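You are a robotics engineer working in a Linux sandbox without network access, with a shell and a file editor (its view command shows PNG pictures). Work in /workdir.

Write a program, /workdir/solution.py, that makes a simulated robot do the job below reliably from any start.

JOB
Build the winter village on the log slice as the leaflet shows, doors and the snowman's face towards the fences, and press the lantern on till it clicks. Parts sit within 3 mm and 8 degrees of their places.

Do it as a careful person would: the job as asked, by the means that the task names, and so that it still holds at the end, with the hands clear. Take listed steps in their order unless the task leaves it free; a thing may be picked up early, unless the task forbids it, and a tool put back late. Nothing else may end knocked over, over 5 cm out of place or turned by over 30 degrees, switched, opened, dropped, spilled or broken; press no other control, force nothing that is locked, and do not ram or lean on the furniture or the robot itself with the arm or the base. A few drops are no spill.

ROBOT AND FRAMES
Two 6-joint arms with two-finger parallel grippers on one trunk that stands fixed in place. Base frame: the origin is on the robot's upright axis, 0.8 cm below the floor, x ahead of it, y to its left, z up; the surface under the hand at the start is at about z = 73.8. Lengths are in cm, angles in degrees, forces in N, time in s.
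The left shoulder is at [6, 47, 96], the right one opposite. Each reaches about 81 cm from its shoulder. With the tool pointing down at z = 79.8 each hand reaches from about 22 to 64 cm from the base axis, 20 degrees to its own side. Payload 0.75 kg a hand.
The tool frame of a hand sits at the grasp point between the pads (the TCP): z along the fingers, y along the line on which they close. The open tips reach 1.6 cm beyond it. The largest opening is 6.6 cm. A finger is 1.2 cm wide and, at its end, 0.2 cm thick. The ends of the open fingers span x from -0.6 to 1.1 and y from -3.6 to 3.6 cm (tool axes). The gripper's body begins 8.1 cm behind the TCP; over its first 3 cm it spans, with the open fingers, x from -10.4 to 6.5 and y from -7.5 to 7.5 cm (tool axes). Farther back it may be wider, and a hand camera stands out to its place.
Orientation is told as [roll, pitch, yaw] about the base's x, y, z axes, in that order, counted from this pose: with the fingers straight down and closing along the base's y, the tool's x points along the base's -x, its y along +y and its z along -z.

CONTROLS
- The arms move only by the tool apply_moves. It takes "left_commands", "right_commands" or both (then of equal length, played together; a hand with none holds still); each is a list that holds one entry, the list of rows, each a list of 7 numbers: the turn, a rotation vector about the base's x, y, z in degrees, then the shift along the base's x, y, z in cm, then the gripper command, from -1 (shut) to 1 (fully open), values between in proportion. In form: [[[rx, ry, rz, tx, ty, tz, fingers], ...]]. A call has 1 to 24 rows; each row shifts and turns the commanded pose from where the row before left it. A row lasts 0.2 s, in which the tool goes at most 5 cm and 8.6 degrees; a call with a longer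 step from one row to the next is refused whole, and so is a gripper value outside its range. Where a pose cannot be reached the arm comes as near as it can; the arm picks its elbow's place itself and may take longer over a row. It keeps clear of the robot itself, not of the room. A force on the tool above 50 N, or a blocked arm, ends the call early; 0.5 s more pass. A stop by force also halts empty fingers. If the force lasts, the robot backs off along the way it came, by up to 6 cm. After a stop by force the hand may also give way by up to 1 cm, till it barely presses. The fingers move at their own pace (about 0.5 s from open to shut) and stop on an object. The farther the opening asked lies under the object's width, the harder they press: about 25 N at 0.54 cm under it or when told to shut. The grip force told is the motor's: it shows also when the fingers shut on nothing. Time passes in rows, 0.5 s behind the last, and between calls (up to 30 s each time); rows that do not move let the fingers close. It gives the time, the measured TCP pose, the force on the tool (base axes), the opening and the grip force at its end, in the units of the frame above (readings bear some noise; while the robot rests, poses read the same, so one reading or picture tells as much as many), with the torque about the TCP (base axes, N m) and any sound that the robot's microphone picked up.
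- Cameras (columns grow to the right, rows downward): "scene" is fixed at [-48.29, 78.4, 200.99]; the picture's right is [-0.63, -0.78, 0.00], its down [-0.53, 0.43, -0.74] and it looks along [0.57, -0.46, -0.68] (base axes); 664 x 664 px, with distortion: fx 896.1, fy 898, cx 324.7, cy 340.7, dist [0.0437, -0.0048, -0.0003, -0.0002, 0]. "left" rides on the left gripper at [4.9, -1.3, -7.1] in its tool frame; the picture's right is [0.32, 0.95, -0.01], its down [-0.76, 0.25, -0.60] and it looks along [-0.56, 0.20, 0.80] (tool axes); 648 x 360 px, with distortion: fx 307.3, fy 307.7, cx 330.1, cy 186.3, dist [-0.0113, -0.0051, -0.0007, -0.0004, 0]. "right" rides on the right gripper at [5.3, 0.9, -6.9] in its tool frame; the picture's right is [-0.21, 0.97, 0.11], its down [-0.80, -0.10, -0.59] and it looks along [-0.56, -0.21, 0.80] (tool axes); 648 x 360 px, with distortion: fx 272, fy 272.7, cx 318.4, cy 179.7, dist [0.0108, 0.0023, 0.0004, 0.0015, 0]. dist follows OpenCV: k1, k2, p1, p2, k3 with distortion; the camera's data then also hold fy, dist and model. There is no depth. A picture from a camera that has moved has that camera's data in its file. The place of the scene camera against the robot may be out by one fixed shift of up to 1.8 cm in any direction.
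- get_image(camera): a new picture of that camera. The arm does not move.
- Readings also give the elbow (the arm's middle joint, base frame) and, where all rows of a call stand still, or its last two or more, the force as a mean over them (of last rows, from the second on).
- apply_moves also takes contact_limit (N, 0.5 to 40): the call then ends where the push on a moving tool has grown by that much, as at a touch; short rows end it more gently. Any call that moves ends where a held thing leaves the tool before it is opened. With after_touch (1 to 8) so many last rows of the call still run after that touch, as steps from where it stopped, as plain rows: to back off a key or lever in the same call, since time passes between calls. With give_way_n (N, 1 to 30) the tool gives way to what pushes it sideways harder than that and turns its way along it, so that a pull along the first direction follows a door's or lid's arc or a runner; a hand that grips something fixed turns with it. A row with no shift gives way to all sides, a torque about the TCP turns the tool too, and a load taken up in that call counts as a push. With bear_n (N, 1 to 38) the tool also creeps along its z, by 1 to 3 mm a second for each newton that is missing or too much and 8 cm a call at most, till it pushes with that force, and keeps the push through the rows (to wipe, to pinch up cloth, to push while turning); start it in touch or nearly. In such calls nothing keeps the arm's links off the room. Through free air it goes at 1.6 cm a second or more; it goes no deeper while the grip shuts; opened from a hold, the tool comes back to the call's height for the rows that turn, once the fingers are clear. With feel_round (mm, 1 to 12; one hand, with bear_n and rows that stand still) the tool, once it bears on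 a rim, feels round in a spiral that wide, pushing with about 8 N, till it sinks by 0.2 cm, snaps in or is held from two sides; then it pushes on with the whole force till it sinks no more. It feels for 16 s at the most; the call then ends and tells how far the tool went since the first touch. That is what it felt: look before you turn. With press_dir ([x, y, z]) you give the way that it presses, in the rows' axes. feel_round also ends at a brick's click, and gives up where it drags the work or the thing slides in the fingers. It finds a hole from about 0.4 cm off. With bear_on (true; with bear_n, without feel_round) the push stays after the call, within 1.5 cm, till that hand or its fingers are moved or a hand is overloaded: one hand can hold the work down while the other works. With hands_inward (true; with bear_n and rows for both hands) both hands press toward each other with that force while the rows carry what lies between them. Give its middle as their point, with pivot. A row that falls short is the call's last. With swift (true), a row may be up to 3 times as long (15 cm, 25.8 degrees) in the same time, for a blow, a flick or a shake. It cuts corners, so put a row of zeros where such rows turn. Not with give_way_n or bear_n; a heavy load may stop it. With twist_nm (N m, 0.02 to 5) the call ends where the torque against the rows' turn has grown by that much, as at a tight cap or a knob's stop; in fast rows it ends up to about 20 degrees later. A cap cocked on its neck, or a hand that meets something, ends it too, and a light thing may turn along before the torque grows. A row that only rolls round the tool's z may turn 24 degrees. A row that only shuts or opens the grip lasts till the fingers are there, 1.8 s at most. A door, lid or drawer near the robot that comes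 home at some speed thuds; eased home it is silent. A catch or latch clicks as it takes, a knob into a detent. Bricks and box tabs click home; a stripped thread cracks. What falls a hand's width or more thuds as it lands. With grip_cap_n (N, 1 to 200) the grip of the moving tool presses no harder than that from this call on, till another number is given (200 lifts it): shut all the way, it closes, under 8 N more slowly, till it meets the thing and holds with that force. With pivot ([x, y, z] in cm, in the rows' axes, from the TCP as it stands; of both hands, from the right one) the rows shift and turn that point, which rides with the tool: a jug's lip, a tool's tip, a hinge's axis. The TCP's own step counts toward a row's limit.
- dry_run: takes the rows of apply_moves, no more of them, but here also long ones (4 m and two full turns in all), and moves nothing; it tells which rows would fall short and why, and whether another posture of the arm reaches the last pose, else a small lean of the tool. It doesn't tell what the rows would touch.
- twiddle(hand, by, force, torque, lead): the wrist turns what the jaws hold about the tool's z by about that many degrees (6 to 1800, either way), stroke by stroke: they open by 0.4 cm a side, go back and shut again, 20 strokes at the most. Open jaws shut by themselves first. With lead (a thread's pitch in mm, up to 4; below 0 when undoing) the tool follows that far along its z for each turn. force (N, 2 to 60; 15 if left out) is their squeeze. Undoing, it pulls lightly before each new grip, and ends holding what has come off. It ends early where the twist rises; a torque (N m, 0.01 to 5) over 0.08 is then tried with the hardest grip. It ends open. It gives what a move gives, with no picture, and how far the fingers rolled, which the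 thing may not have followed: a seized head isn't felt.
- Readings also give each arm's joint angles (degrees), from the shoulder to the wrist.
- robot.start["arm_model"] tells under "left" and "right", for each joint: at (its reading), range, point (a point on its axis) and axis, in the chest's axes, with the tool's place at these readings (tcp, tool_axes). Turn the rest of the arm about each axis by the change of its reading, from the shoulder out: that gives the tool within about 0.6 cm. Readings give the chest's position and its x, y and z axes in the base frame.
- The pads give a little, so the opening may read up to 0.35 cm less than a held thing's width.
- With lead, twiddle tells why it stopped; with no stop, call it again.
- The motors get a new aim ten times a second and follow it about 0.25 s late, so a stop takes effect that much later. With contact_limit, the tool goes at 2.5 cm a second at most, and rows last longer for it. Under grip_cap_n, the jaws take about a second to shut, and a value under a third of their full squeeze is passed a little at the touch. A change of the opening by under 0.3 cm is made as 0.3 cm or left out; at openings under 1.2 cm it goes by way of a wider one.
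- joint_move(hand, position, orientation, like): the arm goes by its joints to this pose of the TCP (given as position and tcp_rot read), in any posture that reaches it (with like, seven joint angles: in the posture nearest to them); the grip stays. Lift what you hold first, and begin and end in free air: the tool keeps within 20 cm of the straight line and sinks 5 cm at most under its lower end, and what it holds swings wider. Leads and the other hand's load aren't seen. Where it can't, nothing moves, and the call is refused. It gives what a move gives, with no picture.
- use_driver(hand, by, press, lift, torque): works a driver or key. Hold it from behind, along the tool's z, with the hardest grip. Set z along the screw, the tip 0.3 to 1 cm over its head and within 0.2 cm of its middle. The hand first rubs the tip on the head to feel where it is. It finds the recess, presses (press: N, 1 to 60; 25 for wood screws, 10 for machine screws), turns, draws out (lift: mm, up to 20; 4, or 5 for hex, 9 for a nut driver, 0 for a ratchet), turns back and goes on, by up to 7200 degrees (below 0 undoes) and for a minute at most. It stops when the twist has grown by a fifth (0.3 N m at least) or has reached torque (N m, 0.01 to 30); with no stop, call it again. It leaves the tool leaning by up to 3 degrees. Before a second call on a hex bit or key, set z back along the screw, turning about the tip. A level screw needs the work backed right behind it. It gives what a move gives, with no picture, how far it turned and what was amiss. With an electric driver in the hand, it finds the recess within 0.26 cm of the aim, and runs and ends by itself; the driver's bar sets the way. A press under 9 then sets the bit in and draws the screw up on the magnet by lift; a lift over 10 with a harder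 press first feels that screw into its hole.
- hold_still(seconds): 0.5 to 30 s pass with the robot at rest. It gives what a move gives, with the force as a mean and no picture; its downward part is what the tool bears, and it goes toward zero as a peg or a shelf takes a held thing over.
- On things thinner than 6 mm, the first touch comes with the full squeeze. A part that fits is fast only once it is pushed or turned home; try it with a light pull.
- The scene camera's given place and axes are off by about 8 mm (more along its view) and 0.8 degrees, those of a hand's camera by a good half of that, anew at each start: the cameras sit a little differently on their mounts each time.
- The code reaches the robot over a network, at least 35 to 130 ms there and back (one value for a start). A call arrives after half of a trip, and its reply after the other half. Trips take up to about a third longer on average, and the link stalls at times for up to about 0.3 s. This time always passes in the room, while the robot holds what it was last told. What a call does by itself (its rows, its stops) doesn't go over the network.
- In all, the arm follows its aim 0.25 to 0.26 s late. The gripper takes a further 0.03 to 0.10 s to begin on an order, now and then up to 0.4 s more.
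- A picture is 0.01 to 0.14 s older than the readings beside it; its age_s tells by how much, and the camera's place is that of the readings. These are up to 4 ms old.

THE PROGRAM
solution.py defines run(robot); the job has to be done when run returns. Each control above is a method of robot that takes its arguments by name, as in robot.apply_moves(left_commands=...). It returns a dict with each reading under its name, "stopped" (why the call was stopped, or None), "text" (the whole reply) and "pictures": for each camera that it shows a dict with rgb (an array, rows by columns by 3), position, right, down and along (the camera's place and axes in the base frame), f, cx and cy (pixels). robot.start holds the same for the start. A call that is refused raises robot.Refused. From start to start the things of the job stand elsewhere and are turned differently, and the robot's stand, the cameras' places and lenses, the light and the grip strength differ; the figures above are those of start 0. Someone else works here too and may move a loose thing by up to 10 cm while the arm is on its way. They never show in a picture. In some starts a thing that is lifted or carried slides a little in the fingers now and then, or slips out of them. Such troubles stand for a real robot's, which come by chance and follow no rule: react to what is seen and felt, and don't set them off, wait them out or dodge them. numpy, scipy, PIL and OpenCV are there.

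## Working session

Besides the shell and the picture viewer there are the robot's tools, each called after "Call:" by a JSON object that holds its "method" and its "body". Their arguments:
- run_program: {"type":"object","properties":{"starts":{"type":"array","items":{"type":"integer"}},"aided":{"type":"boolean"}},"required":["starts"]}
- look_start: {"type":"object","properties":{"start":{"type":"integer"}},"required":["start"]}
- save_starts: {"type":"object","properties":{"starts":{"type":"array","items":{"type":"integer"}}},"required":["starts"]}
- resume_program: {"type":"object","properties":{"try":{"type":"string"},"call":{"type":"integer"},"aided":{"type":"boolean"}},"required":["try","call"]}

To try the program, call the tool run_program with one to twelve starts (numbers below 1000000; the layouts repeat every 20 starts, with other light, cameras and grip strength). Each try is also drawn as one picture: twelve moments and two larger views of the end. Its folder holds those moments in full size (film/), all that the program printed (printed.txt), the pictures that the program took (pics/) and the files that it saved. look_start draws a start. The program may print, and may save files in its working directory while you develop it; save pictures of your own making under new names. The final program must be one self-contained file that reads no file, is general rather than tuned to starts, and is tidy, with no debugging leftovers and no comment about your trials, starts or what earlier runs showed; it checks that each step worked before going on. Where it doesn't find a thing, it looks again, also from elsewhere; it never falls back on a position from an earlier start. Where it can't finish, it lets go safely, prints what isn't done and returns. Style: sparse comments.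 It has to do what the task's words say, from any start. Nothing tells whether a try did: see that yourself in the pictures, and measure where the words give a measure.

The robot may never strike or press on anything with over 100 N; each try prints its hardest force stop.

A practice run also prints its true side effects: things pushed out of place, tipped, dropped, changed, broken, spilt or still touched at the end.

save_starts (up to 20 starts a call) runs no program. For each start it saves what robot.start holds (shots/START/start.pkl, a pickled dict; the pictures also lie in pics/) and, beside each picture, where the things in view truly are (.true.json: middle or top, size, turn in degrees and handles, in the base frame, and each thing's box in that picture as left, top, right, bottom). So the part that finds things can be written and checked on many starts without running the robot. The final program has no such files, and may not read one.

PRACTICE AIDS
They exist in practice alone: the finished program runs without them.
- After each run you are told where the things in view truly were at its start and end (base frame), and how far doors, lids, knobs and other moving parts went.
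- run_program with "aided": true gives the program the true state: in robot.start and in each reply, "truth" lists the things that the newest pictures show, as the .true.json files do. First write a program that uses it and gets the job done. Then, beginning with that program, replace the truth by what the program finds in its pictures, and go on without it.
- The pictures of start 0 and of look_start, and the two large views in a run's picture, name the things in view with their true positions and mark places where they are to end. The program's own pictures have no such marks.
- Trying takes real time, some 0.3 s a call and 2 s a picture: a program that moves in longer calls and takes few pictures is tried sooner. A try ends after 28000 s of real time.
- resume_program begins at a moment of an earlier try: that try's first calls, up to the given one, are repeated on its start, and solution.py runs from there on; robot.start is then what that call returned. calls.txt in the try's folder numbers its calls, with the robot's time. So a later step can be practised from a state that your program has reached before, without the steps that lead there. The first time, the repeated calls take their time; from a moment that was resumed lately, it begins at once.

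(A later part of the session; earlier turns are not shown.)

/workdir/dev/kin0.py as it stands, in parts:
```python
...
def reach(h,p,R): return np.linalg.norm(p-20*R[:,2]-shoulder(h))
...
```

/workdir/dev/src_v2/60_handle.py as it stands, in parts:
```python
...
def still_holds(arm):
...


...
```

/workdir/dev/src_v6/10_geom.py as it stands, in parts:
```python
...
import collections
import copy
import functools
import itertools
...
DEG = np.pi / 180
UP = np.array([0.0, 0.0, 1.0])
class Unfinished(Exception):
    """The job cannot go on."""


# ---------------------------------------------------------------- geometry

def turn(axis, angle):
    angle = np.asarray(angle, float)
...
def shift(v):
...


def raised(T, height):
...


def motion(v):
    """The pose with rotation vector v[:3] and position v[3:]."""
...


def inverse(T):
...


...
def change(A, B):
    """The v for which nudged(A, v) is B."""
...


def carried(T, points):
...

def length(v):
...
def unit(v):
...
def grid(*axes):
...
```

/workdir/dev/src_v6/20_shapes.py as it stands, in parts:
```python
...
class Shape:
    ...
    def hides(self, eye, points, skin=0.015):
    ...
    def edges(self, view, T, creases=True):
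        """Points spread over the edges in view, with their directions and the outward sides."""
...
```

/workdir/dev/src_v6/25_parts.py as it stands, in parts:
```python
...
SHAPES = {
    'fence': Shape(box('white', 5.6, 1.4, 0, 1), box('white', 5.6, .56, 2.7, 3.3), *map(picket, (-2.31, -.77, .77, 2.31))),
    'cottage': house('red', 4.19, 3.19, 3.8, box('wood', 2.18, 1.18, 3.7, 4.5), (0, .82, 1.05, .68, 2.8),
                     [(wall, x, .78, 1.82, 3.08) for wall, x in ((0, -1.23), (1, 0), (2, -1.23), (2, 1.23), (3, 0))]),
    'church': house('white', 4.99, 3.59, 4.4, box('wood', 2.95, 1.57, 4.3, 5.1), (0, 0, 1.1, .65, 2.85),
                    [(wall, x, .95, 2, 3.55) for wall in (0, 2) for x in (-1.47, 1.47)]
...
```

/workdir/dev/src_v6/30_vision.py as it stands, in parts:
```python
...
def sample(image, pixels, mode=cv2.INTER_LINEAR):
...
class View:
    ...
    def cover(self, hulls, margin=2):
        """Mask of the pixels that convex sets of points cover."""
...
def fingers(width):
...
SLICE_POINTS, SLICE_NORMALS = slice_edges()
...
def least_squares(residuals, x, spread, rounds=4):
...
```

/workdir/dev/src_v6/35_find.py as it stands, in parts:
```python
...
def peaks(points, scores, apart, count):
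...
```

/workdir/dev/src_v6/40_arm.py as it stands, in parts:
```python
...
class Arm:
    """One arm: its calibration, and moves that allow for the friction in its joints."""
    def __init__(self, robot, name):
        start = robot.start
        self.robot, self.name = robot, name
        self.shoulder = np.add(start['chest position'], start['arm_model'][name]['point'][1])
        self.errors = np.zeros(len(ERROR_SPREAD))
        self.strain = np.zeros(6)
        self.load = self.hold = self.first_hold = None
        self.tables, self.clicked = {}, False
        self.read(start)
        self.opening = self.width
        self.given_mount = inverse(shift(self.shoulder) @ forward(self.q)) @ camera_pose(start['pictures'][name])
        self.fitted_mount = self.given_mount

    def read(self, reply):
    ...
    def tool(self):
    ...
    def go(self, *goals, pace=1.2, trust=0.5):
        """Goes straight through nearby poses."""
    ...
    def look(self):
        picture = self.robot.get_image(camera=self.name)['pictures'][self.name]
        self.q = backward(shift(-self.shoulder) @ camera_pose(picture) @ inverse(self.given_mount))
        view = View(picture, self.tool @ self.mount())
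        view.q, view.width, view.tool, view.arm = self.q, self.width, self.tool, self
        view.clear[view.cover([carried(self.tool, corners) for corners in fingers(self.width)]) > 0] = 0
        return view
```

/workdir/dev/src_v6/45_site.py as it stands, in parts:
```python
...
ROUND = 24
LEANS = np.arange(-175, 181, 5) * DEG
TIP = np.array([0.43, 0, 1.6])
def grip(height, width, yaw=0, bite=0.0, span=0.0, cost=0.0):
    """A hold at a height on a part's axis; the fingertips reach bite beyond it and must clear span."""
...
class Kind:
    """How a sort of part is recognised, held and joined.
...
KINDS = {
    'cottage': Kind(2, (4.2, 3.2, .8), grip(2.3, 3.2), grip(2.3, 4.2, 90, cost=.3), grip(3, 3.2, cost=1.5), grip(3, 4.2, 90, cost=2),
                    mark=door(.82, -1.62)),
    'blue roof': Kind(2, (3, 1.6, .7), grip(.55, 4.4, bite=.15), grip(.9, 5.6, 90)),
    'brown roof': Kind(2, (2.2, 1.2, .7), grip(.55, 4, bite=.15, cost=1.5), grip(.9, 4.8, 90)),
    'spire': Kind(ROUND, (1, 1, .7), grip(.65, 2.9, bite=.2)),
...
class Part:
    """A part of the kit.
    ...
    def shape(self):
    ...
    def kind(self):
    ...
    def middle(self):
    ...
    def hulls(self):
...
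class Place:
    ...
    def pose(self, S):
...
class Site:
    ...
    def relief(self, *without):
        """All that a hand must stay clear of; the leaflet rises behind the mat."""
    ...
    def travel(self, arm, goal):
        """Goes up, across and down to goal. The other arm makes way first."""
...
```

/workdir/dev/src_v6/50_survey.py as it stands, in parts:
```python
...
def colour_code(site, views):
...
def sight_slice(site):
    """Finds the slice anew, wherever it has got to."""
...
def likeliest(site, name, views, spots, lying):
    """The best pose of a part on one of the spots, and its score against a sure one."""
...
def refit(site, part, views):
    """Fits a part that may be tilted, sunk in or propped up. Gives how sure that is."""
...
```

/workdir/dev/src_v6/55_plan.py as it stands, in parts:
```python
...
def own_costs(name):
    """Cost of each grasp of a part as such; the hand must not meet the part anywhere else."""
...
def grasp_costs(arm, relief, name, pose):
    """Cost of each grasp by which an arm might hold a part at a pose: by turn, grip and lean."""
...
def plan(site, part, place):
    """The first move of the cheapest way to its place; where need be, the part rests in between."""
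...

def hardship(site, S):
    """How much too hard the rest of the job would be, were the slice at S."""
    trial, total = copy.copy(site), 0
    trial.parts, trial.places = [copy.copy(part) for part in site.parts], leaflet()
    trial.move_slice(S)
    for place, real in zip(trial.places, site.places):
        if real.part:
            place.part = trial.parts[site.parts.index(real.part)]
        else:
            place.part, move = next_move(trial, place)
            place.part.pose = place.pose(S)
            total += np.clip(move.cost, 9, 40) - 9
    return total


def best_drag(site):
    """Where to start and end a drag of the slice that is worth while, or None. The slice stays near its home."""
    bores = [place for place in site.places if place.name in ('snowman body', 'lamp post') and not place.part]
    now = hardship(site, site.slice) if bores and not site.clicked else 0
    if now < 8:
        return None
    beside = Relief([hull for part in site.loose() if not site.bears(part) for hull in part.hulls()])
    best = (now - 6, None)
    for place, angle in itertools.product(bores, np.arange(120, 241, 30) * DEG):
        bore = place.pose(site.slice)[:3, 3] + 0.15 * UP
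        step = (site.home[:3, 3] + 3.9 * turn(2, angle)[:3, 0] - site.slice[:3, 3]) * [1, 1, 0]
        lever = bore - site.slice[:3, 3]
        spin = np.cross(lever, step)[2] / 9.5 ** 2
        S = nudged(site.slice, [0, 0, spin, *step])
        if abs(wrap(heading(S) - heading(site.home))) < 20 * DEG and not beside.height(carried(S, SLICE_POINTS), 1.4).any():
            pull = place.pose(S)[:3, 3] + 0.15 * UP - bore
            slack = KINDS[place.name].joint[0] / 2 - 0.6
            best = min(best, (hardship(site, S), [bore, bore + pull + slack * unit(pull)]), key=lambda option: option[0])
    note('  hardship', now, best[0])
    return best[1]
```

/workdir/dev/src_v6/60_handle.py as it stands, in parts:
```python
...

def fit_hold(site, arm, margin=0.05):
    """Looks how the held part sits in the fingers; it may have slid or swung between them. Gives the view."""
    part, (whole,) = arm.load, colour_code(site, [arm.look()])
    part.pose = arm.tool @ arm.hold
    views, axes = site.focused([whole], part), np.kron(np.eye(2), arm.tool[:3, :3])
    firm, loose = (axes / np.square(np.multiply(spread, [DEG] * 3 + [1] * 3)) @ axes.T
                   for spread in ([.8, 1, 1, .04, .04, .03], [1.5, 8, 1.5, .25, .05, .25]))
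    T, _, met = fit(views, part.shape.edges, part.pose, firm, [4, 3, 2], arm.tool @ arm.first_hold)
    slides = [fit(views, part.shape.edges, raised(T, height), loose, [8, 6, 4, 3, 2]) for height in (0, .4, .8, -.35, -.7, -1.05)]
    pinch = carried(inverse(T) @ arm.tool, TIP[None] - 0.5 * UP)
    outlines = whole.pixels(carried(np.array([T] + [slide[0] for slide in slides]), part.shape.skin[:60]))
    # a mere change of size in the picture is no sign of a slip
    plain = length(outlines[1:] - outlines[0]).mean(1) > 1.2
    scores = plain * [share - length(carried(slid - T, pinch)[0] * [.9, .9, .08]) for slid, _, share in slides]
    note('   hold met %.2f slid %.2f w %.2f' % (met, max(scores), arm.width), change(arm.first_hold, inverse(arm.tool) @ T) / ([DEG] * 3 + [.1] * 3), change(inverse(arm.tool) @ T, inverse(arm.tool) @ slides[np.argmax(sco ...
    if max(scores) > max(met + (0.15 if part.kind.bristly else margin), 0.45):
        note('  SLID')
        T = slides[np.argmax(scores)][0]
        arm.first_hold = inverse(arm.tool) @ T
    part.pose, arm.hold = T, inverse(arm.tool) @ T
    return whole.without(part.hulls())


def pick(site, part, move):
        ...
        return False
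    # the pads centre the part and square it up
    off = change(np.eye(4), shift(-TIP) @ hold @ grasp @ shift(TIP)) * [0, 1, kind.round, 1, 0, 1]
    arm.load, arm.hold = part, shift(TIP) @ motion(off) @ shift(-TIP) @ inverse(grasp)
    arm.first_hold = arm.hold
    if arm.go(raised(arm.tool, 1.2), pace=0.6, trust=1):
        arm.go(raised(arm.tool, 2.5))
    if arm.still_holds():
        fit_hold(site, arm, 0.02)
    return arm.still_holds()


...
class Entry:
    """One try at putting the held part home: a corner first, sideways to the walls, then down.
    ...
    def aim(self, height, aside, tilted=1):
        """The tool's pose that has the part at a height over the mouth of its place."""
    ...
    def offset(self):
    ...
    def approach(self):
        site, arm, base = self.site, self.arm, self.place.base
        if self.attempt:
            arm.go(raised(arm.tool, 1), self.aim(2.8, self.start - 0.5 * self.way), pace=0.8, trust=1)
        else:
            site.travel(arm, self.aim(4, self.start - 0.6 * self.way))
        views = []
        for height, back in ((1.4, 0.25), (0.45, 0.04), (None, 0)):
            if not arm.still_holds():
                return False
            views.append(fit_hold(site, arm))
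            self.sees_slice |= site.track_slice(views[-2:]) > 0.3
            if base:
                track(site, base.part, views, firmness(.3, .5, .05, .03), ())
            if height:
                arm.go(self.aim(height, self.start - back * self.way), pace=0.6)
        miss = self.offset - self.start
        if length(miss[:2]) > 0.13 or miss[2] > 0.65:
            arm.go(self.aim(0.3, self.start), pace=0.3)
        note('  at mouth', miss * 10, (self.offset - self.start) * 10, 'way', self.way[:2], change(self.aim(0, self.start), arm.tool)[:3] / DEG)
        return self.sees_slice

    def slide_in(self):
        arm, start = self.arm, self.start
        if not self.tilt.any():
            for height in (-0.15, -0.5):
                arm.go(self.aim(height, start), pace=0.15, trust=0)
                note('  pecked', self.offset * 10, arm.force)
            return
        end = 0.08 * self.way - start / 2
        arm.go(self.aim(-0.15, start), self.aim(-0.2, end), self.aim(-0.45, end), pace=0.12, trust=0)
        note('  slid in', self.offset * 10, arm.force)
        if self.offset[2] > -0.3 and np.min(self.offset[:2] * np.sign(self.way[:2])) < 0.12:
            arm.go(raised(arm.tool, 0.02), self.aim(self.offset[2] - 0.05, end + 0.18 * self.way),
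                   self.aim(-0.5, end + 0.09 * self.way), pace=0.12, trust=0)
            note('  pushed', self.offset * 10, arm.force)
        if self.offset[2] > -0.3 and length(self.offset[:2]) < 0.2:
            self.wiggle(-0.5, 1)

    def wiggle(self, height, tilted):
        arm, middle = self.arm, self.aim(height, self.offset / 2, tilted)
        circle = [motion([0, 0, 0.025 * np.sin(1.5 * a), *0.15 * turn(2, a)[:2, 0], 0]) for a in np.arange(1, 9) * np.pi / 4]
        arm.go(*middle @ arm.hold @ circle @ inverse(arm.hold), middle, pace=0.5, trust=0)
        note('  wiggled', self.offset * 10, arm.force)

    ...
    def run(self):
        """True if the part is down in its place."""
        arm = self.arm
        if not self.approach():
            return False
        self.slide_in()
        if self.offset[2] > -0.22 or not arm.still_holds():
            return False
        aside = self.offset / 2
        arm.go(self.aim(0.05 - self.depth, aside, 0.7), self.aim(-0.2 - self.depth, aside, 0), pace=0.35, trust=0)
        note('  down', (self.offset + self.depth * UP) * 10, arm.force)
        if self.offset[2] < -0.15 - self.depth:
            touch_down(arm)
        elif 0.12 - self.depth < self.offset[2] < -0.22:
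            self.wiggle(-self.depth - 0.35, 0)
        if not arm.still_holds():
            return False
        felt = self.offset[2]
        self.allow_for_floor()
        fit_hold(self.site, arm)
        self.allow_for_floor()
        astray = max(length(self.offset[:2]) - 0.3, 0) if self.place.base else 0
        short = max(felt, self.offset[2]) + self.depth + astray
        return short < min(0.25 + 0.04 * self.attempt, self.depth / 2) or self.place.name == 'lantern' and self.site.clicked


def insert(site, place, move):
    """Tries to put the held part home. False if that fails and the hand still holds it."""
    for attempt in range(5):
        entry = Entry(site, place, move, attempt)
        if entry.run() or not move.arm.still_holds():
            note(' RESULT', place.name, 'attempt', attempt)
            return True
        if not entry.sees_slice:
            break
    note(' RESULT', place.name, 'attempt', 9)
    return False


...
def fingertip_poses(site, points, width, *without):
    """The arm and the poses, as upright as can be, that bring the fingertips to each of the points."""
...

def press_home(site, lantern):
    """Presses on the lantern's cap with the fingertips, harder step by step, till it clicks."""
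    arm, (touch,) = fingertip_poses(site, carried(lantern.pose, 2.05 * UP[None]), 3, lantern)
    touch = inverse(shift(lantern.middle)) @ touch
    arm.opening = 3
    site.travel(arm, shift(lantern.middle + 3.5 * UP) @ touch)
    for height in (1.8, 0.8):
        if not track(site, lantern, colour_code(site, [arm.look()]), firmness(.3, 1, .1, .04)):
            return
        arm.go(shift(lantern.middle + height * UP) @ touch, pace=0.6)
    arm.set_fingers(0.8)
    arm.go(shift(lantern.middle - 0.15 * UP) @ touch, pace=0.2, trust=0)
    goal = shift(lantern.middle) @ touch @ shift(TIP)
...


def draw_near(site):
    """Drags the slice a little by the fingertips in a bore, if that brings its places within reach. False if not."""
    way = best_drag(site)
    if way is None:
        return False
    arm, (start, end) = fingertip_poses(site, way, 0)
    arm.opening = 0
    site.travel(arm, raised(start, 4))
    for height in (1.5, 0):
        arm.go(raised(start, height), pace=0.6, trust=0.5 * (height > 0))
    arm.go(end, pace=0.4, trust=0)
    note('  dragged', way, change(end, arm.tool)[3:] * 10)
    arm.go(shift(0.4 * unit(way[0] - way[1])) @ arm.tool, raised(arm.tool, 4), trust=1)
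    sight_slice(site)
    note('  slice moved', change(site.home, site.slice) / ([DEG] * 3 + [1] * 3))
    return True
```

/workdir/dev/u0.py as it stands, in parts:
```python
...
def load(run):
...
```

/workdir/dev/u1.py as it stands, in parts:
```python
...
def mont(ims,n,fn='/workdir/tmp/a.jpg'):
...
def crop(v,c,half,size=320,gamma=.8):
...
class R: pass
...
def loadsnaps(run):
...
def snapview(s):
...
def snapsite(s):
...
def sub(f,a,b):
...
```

```bash
cd /workdir; export OMP_NUM_THREADS=1; cat >> dev/u1.py <<'E'
def fullsite(run,S,n):
    r=R(); r.start=pickle.load(open(f'runs/{run}/log.pkl','rb'))[2]; site=snapsite(S[n]); site.robot=r; site.busy=None
    site.arms=[Arm(r,nm) for nm in('left','right')]
    for a in site.arms:
        s=[S[k] for k in sorted(S) if k<=n and S[k]['arm']==a.name][-1]; a.errors,a.fitted_mount,a.given_mount,a.strain,a.shoulder=s['cal']
    first=[S[k] for k in sorted(S) if len(S[k]['parts'])==17][0]
    site.home=first['slice']; site.post_hole=[Part(*p).hulls()[0] for p in first['parts'] if p[0]=='lamp post'][0]
    for pl in site.places:
        pl.part=next((p for p in site.parts if p.name[:4]==pl.name[:4] and length((p.pose-pl.pose(site.slice))[:3,3])<.5),None)
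    return site
E
cat > tmp/x.py <<'E'
exec(open('dev/u1.py').read())
def note(*a): pass
for run in ('019_start113','019_start115'):
    S=loadsnaps(run); n=max(S); site=fullsite(run,S,n)
    V=[snapview(S[k]) for k in sorted(S)[-5:]]
    part=Part('fir',site.places[14].pose(site.slice)); steps=np.arange(-8,8,.7)
    T,sc=likeliest(site,'fir',V,part.middle+grid(steps,steps,[0]),True); part.pose=T
    for _ in range(3): sure=refit(site,part,V)
    print(run,sure,carried(inverse(site.slice),part.middle[None]),(inverse(site.slice)@part.pose)[:3,2]); site.parts.append(part)
    pickle.dump((n,part.pose),open(f'tmp/lying_{run}.pkl','wb'))
    for extra in ([],[grip(1.3,3,bite=.6,cost=4)],[grip(1.3,3,bite=.6,cost=4),grip(4.5,3,bite=.6,cost=4)]):
        KINDS['fir']=Kind(ROUND, (3, 3, .8), grip(3.2, 3.55, bite=1, span=3.7), grip(3.2, 3.6, bite=.5, span=3.7, cost=3),*extra,sure=.14, bristly=True); own_costs.cache_clear()
        rl=site.relief(part)
        c=own_costs('fir')[0]; print([ (int(round(LEANS[np.isfinite(r)].min()/DEG)),int(round(LEANS[np.isfinite(r)].max()/DEG)),int(np.isinf(r).sum())) for r in c if np.isfinite(r).any()])
        for a in site.arms:
            c=grasp_costs(a,rl,'fir',part.pose); print(' ',a.name,c.min((0,2)),[np.round(LEANS[np.isfinite(c[:,h]).any(0)]/DEG)[[0,-1]] for h in range(c.shape[1]) if np.isfinite(c[:,h]).any()])
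        m=plan(site,part,site.places[14]); print('  plan',m.cost,m.arm.name,m.grip,m.rest is not None and m.rest[2,2])
E
python3 tmp/x.py
```

```text
019_start113 1.3842826144384246 [[ 3.42 10.06  1.41]] [-0.82  0.49 -0.29]
[(-175, 180, 0), (-175, 180, 0)]
  left [inf inf] []
  right [inf inf] []
  plan inf left 0 False
[(-175, 180, 0), (-175, 180, 0), (-175, 180, 0)]
  left [inf inf inf] []
  right [inf inf inf] []
  plan inf left 0 False
[(-175, 180, 0), (-175, 180, 0), (-175, 180, 0)]
  left [inf inf inf inf] []
  right [inf inf inf inf] []
  plan inf left 0 False
019_start115 1.8952371839180144 [[ 4.34 11.12  1.49]] [-0.57  0.77 -0.28]
[(-175, 180, 0), (-175, 180, 0)]
  left [inf inf] []
  right [inf inf] []
  plan inf left 0 False
[(-175, 180, 0), (-175, 180, 0), (-175, 180, 0)]
  left [inf inf inf] []
  right [inf inf inf] []
  plan inf left 0 False
[(-175, 180, 0), (-175, 180, 0), (-175, 180, 0)]
  left [inf inf inf inf] []
  right [inf inf inf inf] []
  plan inf left 0 False
```

```bash
cd /workdir; export OMP_NUM_THREADS=1; cat > tmp/x.py <<'E'
exec(open('dev/u1.py').read())
sub('60','''def fit_hold(site, arm, margin=0.05):
    """Looks how the held part sits in the fingers; it may have slid or swung between them. Gives the view."""
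    part, (whole,) = arm.load, colour_code(site, [arm.look()])
    part.pose = arm.tool @ arm.hold
''','''def about_pinch(v):
    return shift(TIP - UP) @ motion(v) @ shift(UP - TIP)


def follow_crown(shape, hold, before, view):
    """How a held tree has moved between two views, by the speckles on its crown. None if they are lost."""
    T = before.tool @ hold
    crown = cv2.erode(before.cover([carried(T, shape.solids[1].corners)], 0) & before.clear, np.ones((13, 13)))
    points = shape.skin[~shape.hides((inverse(T) @ before.pose)[:3, 3], shape.skin)]
    points = points[sample(crown, before.pixels(carried(T, points))) > 0]
    points = points[peaks(before.pixels(carried(T, points)), np.zeros(len(points)), 7, 70)]
    if len(points) < 12:
        return np.zeros(6)
    pixels = before.pixels(carried(T, points))
    old, new = (grey - cv2.GaussianBlur(grey, (0, 0), 4) for grey in np.sqrt([before.smooth.mean(2), view.smooth.mean(2)]))
    matches = [cv2.matchTemplate(cv2.getRectSubPix(new, (87, 87), at), cv2.getRectSubPix(old, (17, 17), at), cv2.TM_CCOEFF_NORMED)
               for at in pixels.tolist()]
    moves = np.array([cv2.minMaxLoc(match)[3] for match in matches]) - 35
    agree = cv2.solvePnPRansac(points, pixels + moves, view.K, None, iterationsCount=1500, reprojectionError=2.5,
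                               flags=cv2.SOLVEPNP_AP3P)[3]
    if agree is None or len(agree) < 7 + 0.1 * len(points):
        return None
    points, pixels, moves = points[agree[:, 0]], pixels[agree[:, 0]], moves[agree[:, 0]]
    spread = np.array([8 * DEG, 10 * DEG, 5 * DEG, .3, .3, .3])

    def residuals(v):
        miss = view.pixels(carried(view.tool @ about_pinch(v) @ hold, points)) - pixels - moves
        return np.r_[v / spread, miss.ravel() / 1.5]

    return least_squares(residuals, np.zeros(6), spread)


def fit_hold(site, arm, fresh=False):
    """Looks how the held part sits in the fingers; it may have slid or swung between them. Gives the view."""
    part, before, (whole,) = arm.load, arm.last_view, colour_code(site, [arm.look()])
    moved = follow_crown(part.shape, arm.hold, before, whole) if part.kind.bristly else np.zeros(6)
    arm.hold_known = moved is not None
    if part.kind.bristly: note('   crown', moved is not None and moved / ([DEG] * 3 + [.1] * 3))
    if arm.hold_known:
        arm.hold, arm.first_hold = about_pinch(moved * np.repeat([1, not fresh], 3)) @ [arm.hold, arm.first_hold]
    part.pose = arm.tool @ arm.hold
''')
sub('60',"(0.15 if part.kind.bristly else margin)","(0.15 if part.kind.bristly else 0.02 if fresh else 0.05)")
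sub('60',"fit_hold(site, arm, 0.02)","fit_hold(site, arm, fresh=True)")
sub('40',"self.load = self.hold = self.first_hold = None","self.load = self.hold = self.first_hold = self.last_view = None")
sub('40',"self.tables, self.clicked = {}, False","self.tables, self.clicked, self.hold_known = {}, False, False")
sub('40',"""fingers(self.width)]) > 0] = 0
        return view""","""fingers(self.width)]) > 0] = 0
        self.last_view = view
        return view""")
sub('60','''        if length(miss[:2]) > 0.13 or miss[2] > 0.65:
            arm.go(self.aim(0.3, self.start), pace=0.3)
''','''        if length(miss[:2]) > 0.35 and miss[2] < 0.1:
            return False
        if length(miss[:2]) > 0.13 or miss[2] > 0.65:
            arm.go(self.aim(0.3, self.start), pace=0.3)
''')
sub('60','''        return self.sees_slice

    def slide_in(self):
''','''        return self.sees_slice and length((self.offset - self.start)[:2]) < 0.45

    def push(self, *goals, pace):
        """Moves in touch. A tree easily tips between the fingers then, so it is looked at each time."""
        arm = self.arm
        arm.go(*goals, pace=pace, trust=0)
        if arm.load.kind.bristly and arm.still_holds():
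            fit_hold(self.site, arm)
            if not arm.hold_known or (self.move.grasp @ arm.hold)[2, 2] < np.cos(14 * DEG):
                raise Tipped

    def slide_in(self):
''')
sub('60',"arm.go(self.aim(height, start), pace=0.15, trust=0)","self.push(self.aim(height, start), pace=0.15)")
sub('60',"arm.go(self.aim(-0.15, start), self.aim(-0.2, end), self.aim(-0.45, end), pace=0.12, trust=0)","self.push(self.aim(-0.15, start), self.aim(-0.2, end), self.aim(-0.45, end), pace=0.12)")
sub('60','''            arm.go(raised(arm.tool, 0.02), self.aim(self.offset[2] - 0.05, end + 0.18 * self.way),
                   self.aim(-0.5, end + 0.09 * self.way), pace=0.12, trust=0)''','''            self.push(raised(arm.tool, 0.02), self.aim(self.offset[2] - 0.05, end + 0.18 * self.way),
                      self.aim(-0.5, end + 0.09 * self.way), pace=0.12)''')
sub('60',"arm.go(*middle @ arm.hold @ circle @ inverse(arm.hold), middle, pace=0.5, trust=0)","self.push(*middle @ arm.hold @ circle @ inverse(arm.hold), middle, pace=0.5)")
sub('60',"arm.go(self.aim(0.05 - self.depth, aside, 0.7), self.aim(-0.2 - self.depth, aside, 0), pace=0.35, trust=0)","self.push(self.aim(0.05 - self.depth, aside, 0.7), self.aim(-0.2 - self.depth, aside, 0), pace=0.35)")
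sub('60','''    for attempt in range(5):
        entry = Entry(site, place, move, attempt)
        if entry.run() or not move.arm.still_holds():
            note(' RESULT', place.name, 'attempt', attempt)
            return True
        if not entry.sees_slice:
            break
''','''    with contextlib.suppress(Tipped):
        for attempt in range(5):
            entry = Entry(site, place, move, attempt)
            if entry.run() or not move.arm.still_holds():
                note(' RESULT', place.name, 'attempt', attempt)
                return True
            if not entry.sees_slice:
                break
''')
sub('10','import copy\n','import contextlib\nimport copy\n')
sub('10','''    """The job cannot go on."""
''','''    """The job cannot go on."""


class Tipped(Exception):
    """The held part has tipped so far between the fingers that it must be taken anew."""
''')
E
python3 tmp/x.py; cat dev/t_plan.py; grep -n "def fingertip_poses" -B2 dev/src/60_handle.py
```

```text
exec(open('dev/u1.py').read())
def note(*a): pass
def mksite(s):
    r=R(); r.start=pickle.load(open(f'shots/{s}/start.pkl','rb')); site=Site(r); find_work(site); tr=truth_of(s); lg=tr[0]; S=shift([*lg['centre'][:2],lg['foot_top_z'][1]])@turn(2,lg['yaw']*DEG)
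    site.mat=S@inverse(site.slice)@site.mat; site.slice=S
    site.parts=[Part(NAMES[t['name']],shift([*t['centre'][:2],t['foot_top_z'][0]])@turn(2,t['yaw']*DEG)) for t in tr if t['name'] in NAMES]
    def free(n,x,y):
        g=carried(site.mat,grid(np.arange(x-6,x+7),np.arange(y-3,y+4),[0])); rl=Relief(site.ground()+[h for p in site.parts for h in p.hulls()])
        for m in (4,3,2,1):
            ok=rl.height(g,m)<site.mat[2,3]+.1
            if ok.any(): site.parts.append(Part(n,shift(g[ok][len(g[ok])//2])@turn(2,s))); return
    if not any(p.name=='lantern' for p in site.parts): free('lantern',13,-12)
    if sum(p.name=='fence' for p in site.parts)<2: free('fence',25,-11)
    site.post_hole=next(p.hulls()[0] for p in site.parts if p.name=='lamp post')
    return site
_h=hardship
def hardship(site,S):
    h=_h(site,S); HS.append((h,S)); return h
HS=[]
if __name__=='__main__':
  print()
  for s in map(int,sys.argv[1:]):
    site=mksite(s); out=[]; t0=time.time(); site.home=site.slice; HS.clear(); w=best_drag(site)
    if w is not None: a,P=fingertip_poses(site,w,0); site.slice=min(HS,key=lambda o:o[0])[1]
    for place in site.places:
        loose=[p for p in site.parts if p.name==place.name and all(p is not o.part for o in site.places)]
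        if not loose: out.append('??'); continue
        part,m=min(((p,plan(site,p,place)) for p in loose),key=lambda o:o[1].cost)
        if m.cost>5: out.append('%s:%s%d/%d%s=%.0f'%(place.name[-6:].replace(' ',''),m.arm.name[0].upper(),m.grip,round(np.arcsin(-m.grasp[2,0])/DEG),'*' if m.rest is not None else '',m.cost))
        part.pose=place.pose(site.slice); place.part=part
    print(s,'DRAG'*(w is not None),*[o for o in out if o[:3] in ('fir','spr')])
272-
273-
274:def fingertip_poses(site, points, width, *without):
```

```bash
cd /workdir; export OMP_NUM_THREADS=1; cat > tmp/x.py <<'E'
exec(open('dev/u1.py').read())
f='dev/src/60_handle.py'; s=open(f).read()
a=s.index('def fingertip_poses'); b=s.index('def press_home'); fp=s[a:b]; s=s[:a]+s[b:]
s=s[:s.index('def draw_near')]+'''def draw_near(site):
    """Drags the slice a little by the fingertips in a bore, if that brings its places within reach. False if not."""
    drag = best_drag(site)
    if drag is None:
        return False
    arm, (start, end) = drag
    pull, arm.opening = (end - start)[:3, 3], 0
    # a slanting way in takes up the joints' play before the pull
    above = [shift(height * UP + (0.65 - height) / 2 * unit(pull)) @ start for height in (4, 2.2, 1.1, 0)]
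    site.travel(arm, above[0])
    for goal in above[1:] + [shift(share * pull) @ start for share in (0.25, 0.6, 1)]:
        arm.go(goal, pace=0.4)
        note('  dragging', change(goal, arm.tool)[3:] * 10, arm.force)
    arm.go(shift(-0.4 * unit(pull)) @ arm.tool, raised(arm.tool, 4), trust=1)
    sight_slice(site)
    note('  slice moved', change(site.home, site.slice) / ([DEG] * 3 + [1] * 3))
    return True
'''
open(f,'w').write(s)
sub('55','def hardship(site, S):',fp+'def hardship(site, S):')
sub('55','"""Where to start and end a drag of the slice that is worth while, or None. The slice stays near its home."""','"""The arm and the two poses for a drag of the slice that is worth while, or None. The slice stays near its home."""')
sub('55','''            slack = KINDS[place.name].joint[0] / 2 - 0.6
            best = min(best, (hardship(site, S), [bore, bore + pull + slack * unit(pull)]), key=lambda option: option[0])
''','''            slack = KINDS[place.name].joint[0] / 2 - 0.8
            with contextlib.suppress(Unfinished):
                drag = fingertip_poses(site, [bore, bore + pull + slack * unit(pull)], 0)
                best = min(best, (hardship(site, S), drag), key=lambda option: option[0])
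''')
sub('70','''    draw_near(site)
    for place in list''','''    for _ in range(3):
        if not draw_near(site):
            break
    for place in list''')
E
python3 tmp/x.py; python3 dev/lint.py; dev/nt 019_start113 266 530 "hold met|slice|track|front" | cut -c1-130 | head -120
```

```text
unused local lathe angles
unused local genexpr name
unused local gable long
unused local fingers width
unused local finger_edges along
unused local edges_of view
unused local send fingers
unused local go pace
unused local sweep marks
undefined top self
unused local relief without
unused local refit ground
unused local track prior
unused local entry_costs depth
unused local free_spots relief
unused local plan attitudes
unused local costs_at pose
unused local fit_hold loose
unused local fit_hold pinch
unused globals {'_os'}
unused methods []
unused attrs {'last', 'truth'}
 266 sits church [ 0.34 0.06 -0.3 ] tilt 0.41 turned 0.26
 266 PLAN tower right cost 6.47 grip 1 lean 30.00 
 274 gripped 2.67 miss [-1.21 0.78 -1.64]
 284 at mouth [-0.55 -1.24 0.86] [ 0.18 -0.54 0.74] way [ 1. -1.] [-0.27 0.36 -0.09]
 285 slid in [ 2.65 0.59 -0.63] [-1.5 -2.8 4.1]
 286 pushed [ 2.07 -0.78 0.05] [-11.5 -15.6 4. ]
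 293 at mouth [-1.05 1.58 5.38] [0.9 0.02 0.96] way [ 1. -1.] [-0.3 0.24 0.05]
 294 slid in [ 0.5 -0.66 0.04] [2.7 5.7 5.7]
 295 pushed [ 3.17 -0.98 -0.18] [-11.2 -16.2 2.8]
 301 at mouth [0.07 0.29 1.82] [0.07 0.29 1.82] way [ 1. -1.] [-0.22 0.02 -0.06]
 303 slid in [ 0.3 0.62 -0.19] [-0.4 1.7 6.5]
 304 pushed [ 2.33 -0.08 -0.56] [-10.2 -14.8 3.7]
 306 SLID
 310 at mouth [0.7 0.37 2.55] [0.7 0.37 2.55] way [ 1. -1.] [-0.21 0.26 -0.24]
 312 slid in [ 1.94 -0.28 -0.17] [-5.6 -7.8 4.4]
 313 pushed [ 3.43 -0.99 -0.11] [-11.1 -16.3 3.6]
 319 at mouth [-0.71 0.37 2.64] [-0.71 0.37 2.64] way [ 1. -1.] [-0.31 -0.18 0.19]
 321 slid in [ 2.09 -0.22 -0.16] [-1.3 0.9 6.3]
 322 pushed [ 3.56 -0.54 -0.29] [ -9.7 -13.9 3.7]
 322 RESULT tower attempt 9
 328 touched 1.30 [-0.5 1.3 6.2]
 334 sits tower [ 356.04 -154.21 -16.23] tilt 0.36 turned 73.00
 340 PLAN tower right cost 8.85 grip 1 lean -25.00 
 347 gripped 2.67 miss [-0.05 0.23 -1.14]
 354 SLID
 356 at mouth [ 0.46 -1.06 3.51] [ 0.46 -1.06 3.51] way [ 1. -1.] [-0.05 -0.05 0.1 ]
 357 slid in [ 0.77 0.24 -0.79] [ 5.9 10.6 8.5]
 358 pushed [ 3.21 -0.8 -0.98] [-6.8 -9.6 3.2]
 364 at mouth [-0.54 -0.35 4.31] [-0.54 -0.35 4.31] way [ 1. -1.] [-0.22 0.33 0.27]
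 366 slid in [ 1.66 1.64 -1.42] [5.7 9.9 9. ]
 367 pushed [ 3.17 -0.84 -1.23] [-5.7 -8.8 2.7]
 374 at mouth [-0.99 -1.36 1.55] [ 0.16 -0.93 0.61] way [ 1. -1.] [-0.46 0. 0.05]
 376 slid in [ 1.64 -1.05 -1.54] [-4.6 -4.1 4.4]
 377 pushed [ 2.46 -1.51 -1.34] [-12.1 -16.7 1.7]
 384 at mouth [-0.21 -1.32 0.59] [-0.45 -1.7 0.29] way [ 1. -1.] [-0.45 -0.01 0.12]
 386 slid in [ 0.97 1.23 -1.71] [2.3 4.1 7. ]
 387 pushed [ 3.24 -0.47 -0.62] [-12.1 -17. 3.8]
 391 SLID
 393 at mouth [-0.57 -0.58 2.46] [-0.57 -0.58 2.46] way [ 1. -1.] [-0.26 0.07 0.06]
 395 slid in [ 2.64 -2.15 -1.26] [-3.4 -4. 4.4]
 395 RESULT tower attempt 9
 401 touched 1.00 [2.4 2.2 6. ]
 407 sits tower [ 351.05 -153.94 -15.37] tilt 0.44 turned 72.17
 413 PLAN tower right cost 7.03 grip 0 lean 10.00 rest
 420 gripped 2.67 miss [-0.51 0.62 -0.83]
 429 touched 2.67 [-7.8 -8.3 2.9]
 430 touched 0.00 [-2.6 -2.5 5.8]
 436 sits tower [ 37.45 -70.63 7.19] tilt 0.13 turned 3.46
 442 PLAN tower left cost 1.54 grip 0 lean 15.00 
 450 gripped 2.67 miss [ 1.17 -1.93 1.09]
 453 SLID
 460 at mouth [-1.89 -1.6 4.12] [-0.16 -0.09 2.93] way [1. 1.] [ 0.05 0.13 -0.05]
 461 slid in [ 1.38 2.06 -1.69] [-2.2 2.3 5.6]
 467 at mouth [-0.85 -0.09 4.81] [-0.85 -0.09 4.81] way [ 1. -1.] [ 0.14 0. -0.3 ]
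 468 slid in [ 3.34 0.79 -1.04] [0.4 1.5 4.3]
 469 pushed [ 3.6 0.55 -0.84] [ 7.1 -4.6 9.6]
 475 at mouth [-0.29 -1.17 5.01] [-0.29 -1.17 5.01] way [1. 1.] [0.18 0.2 0.04]
 477 slid in [ 2.83 2.12 -1.63] [ 3.9 -3.8 8.4]
 483 at mouth [0.16 0.68 4.65] [0.16 0.68 4.65] way [ 1. -1.] [ 0.3 0.04 -0.35]
 484 slid in [ 3.41 0.96 -1.31] [10.8 -8.7 10.6]
 485 pushed [ 4.24 0.55 -1.11] [ 8.9 -8. 12.3]
 491 at mouth [-1.25 -0.13 3.88] [-1.25 -0.13 3.88] way [1. 1.] [0.24 0.18 0.16]
 493 slid in [ 2.34 2.36 -1.87] [-16.7 14.7 4. ]
 493 RESULT tower attempt 9
 499 touched 1.09 [ 1.3 -1.3 7. ]
 505 sits tower [ 34.96 -71.24 7.17] tilt 0.16 turned 5.49
 511 PLAN tower left cost 3.58 grip 0 lean 30.00 
 518 gripped 2.67 miss [ 0.02 0.24 -1.09]
 528 at mouth [-2.33 -1. 2.22] [-1.53 -0.52 0.97] way [1. 1.] [ 0.04 -0.09 -0.2 ]
 529 slid in [ 2.8 0.76 -0.91] [-7.2 5.6 5.8]
 530 pushed [ 5.49 2.69 -0.18] [ 3.8 -1.9 10.1]
```

```bash
cd /workdir; export OMP_NUM_THREADS=1; dev/nt 019_start113 442 486 "front" | cut -c1-130; dev/nt 019_start113 530 560 "hold met|slice|front" | cut -c1-130; cat > tmp/x.py <<'E'
exec(open('dev/u1.py').read())
S=loadsnaps('019_start113'); keys=sorted(S); ims=[]
for n in [283,300,355,373,383,449,453,459,466,482,527,535]:
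    n=min(keys,key=lambda k:abs(k-n)); s=S[n]; v=snapview(s); nx=S[keys[keys.index(n)+1]]
    T=v.tool@nx['hold'] if s['load'] is not None else s['parts'][s['part']][1]
    im,A=crop(v,carried(T,np.array([[0,0,1]]))[0],4,400,1.6)
    for pts,c in ((SHAPES['tower'].edges(v,T)[0],(255,0,255)),(carried(nx['slice'],SLICE_POINTS),(0,0,255))):
        for q in v.pixels(pts)@A[:,:2].T+A[:,2]: cv2.circle(im,tuple(np.rint(np.clip(q,-999,999)).astype(int).tolist()),1,c,-1)
    cv2.putText(im,str(n),(3,14),0,.5,(255,255,0)); ims.append(im)
mont(ims,4)
E
python3 tmp/x.py
```

```text
 442 slice 0.95 [ 0.06 -0.03 0.06 0.06 -0.26 0.06]
 442 PLAN tower left cost 1.54 grip 0 lean 15.00 
 445 track tower met 0.67 judge 1.30 [-0.11 0.1 0.04 -0.12 -0.37 -0.34]
 447 track tower met 0.71 judge 1.09 [ 0.28 0.15 0.5 0. 0.34 -0.1 ]
 449 track tower met 0.81 judge 1.38 [-0.11 0.29 -0.64 0.35 -0.43 -0.02]
 450 gripped 2.67 miss [ 1.17 -1.93 1.09]
 453 hold met 0.59 slid 0.66 w 2.67 [-0.02 -0.28 0.03 -0.65 0.73 0.08] [-0.61 0.18 -2.4 -0.48 0.68 -0.22]
 453 SLID
 455 hold met 0.73 slid 0.62 w 2.67 [ 0.02 0.08 -0.02 0.17 -0.04 -0.06] [ 0.03 -0.08 1.44 0.42 -0.13 -0.62]
 455 slice 0.69 [-0.05 0.03 0.05 0.02 0.33 0.07]
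 457 hold met 0.73 slid 0.69 w 2.67 [ 0.1 0.03 -0.22 0.1 -0.21 -0.04] [ 0.22 -0.06 1.88 0.28 -0.29 -0.46]
 457 slice 0.76 [-0.03 -0.01 -0.08 -0.13 0.16 -0.08]
 459 hold met 0.65 slid 0.65 w 2.67 [ 0.15 0.07 -0.26 0.1 -0.27 0.03] [ 0.67 -0.04 2.36 0.5 -0.78 -0.66]
 459 slice 0.81 [-0.02 -0.02 -0.03 0.08 0.01 -0.24]
 460 at mouth [-1.89 -1.6 4.12] [-0.16 -0.09 2.93] way [1. 1.] [ 0.05 0.13 -0.05]
 461 slid in [ 1.38 2.06 -1.69] [-2.2 2.3 5.6]
 463 hold met 0.70 slid 0.59 w 2.67 [ 0.04 0.02 -0.21 0.08 -0.12 -0.05] [ 0.05 0.08 1.6 0.57 -0.08 -0.59]
 463 slice 0.74 [ 0.03 0.01 -0.26 -0.18 -0.28 0.37]
 465 hold met 0.65 slid 0.64 w 2.67 [ 0.13 0.04 -0.33 0.13 -0.27 -0.06] [ 0.8 0.01 2.19 0.49 -0.94 -0.58]
 465 slice 0.82 [-0. -0.02 0.02 0.01 0.08 -0.05]
 467 hold met 0.64 slid 0.62 w 2.67 [ 0.14 0.01 -0.3 0.1 -0.26 -0.08] [ 0.79 0.04 2.17 0.55 -0.96 -0.58]
 467 slice 0.78 [-0. 0.01 0.34 0.2 0.27 -0.32]
 467 at mouth [-0.85 -0.09 4.81] [-0.85 -0.09 4.81] way [ 1. -1.] [ 0.14 0. -0.3 ]
 468 slid in [ 3.34 0.79 -1.04] [0.4 1.5 4.3]
 469 pushed [ 3.6 0.55 -0.84] [ 7.1 -4.6 9.6]
 471 hold met 0.74 slid 0.63 w 2.67 [ 0.06 -0.03 -0.15 0.07 -0.12 -0.13] [-0.14 0.07 1.27 0.49 -0.09 -0.53]
 471 slice 0.75 [-0.01 0.01 -0.49 -0.42 -0.2 0.45]
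 473 hold met 0.71 slid 0.65 w 2.67 [ 0.1 0.01 -0.29 0.08 -0.22 -0.07] [ 0.52 0.07 2.22 0.49 -0.59 -0.53]
 473 slice 0.80 [-0.03 -0.01 -0.15 0.02 0.08 -0.15]
 475 hold met 0.65 slid 0.68 w 2.67 [ 0.18 0.02 -0.4 0.1 -0.33 -0.1 ] [ 0.66 0.06 2.35 0.54 -0.77 -0.55]
 475 slice 0.74 [ 0.02 0. 0.18 0.31 -0.21 -0.13]
 475 at mouth [-0.29 -1.17 5.01] [-0.29 -1.17 5.01] way [1. 1.] [0.18 0.2 0.04]
 477 slid in [ 2.83 2.12 -1.63] [ 3.9 -3.8 8.4]
 479 hold met 0.67 slid 0.59 w 2.67 [ 0.02 0.1 -0.24 0.26 -0.13 -0.2 ] [-0.17 0.03 1.3 0.46 0.04 -0.52]
 479 slice 0.69 [ 0.03 0.01 -0.19 0.85 -1.18 0.07]
 481 hold met 0.65 slid 0.65 w 2.67 [ 0.14 0.11 -0.39 0.21 -0.3 -0.12] [ 0.77 0.01 2.17 0.47 -0.89 -0.55]
 481 slice 0.82 [ 0. -0.01 0.05 0.05 0.28 0.06]
 483 hold met 0.63 slid 0.62 w 2.67 [ 0.16 0.04 -0.33 0.15 -0.3 -0.13] [ 0.76 0.1 2.14 0.57 -0.91 -0.53]
 483 slice 0.82 [-0.02 -0.01 0.33 0.26 0.2 -0.2 ]
 483 at mouth [0.16 0.68 4.65] [0.16 0.68 4.65] way [ 1. -1.] [ 0.3 0.04 -0.35]
 484 slid in [ 3.41 0.96 -1.31] [10.8 -8.7 10.6]
 485 pushed [ 4.24 0.55 -1.11] [ 8.9 -8. 12.3]
 530 pushed [ 5.49 2.69 -0.18] [ 3.8 -1.9 10.1]
 537 at mouth [-2.51 -0. 3.8 ] [ 0.29 -0.29 2.61] way [ 1. -1.] [-0.01 -0.03 0.09]
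 538 slid in [ 2.51 -0.07 -3. ] [2.4 0.6 4. ]
 539 pushed [ 2.47 0.13 -4.19] [ 3.5 -1.9 4.2]
 540 down [ 2. -0.59 -0.71] [ 12.9 -12.8 -4.7]
 541 RESULT tower attempt 1
 547 track tower met 0.77 judge 0.94 [ 0.31 -0.18 0.46 -0.61 2.02 0. ]
 547 sits tower [ 0.25 0.03 -0.79] tilt 0.16 turned 0.16
 547 PLAN brown roof right cost 0.39 grip 1 lean 5.00 
 550 track brown roof met 0.95 judge 2.01 [-0.06 -0. -0.04 0.1 -0.07 -0.29]
 552 track brown roof met 0.95 judge 1.79 [-0.01 0.02 0.01 -0.11 -0.2 -0.08]
 554 track brown roof met 0.95 judge 1.83 [-0.12 -0.05 -0.06 0.32 -0.15 -0.02]
 556 gripped 4.72 miss [-0.5 -0.16 1.29]
```

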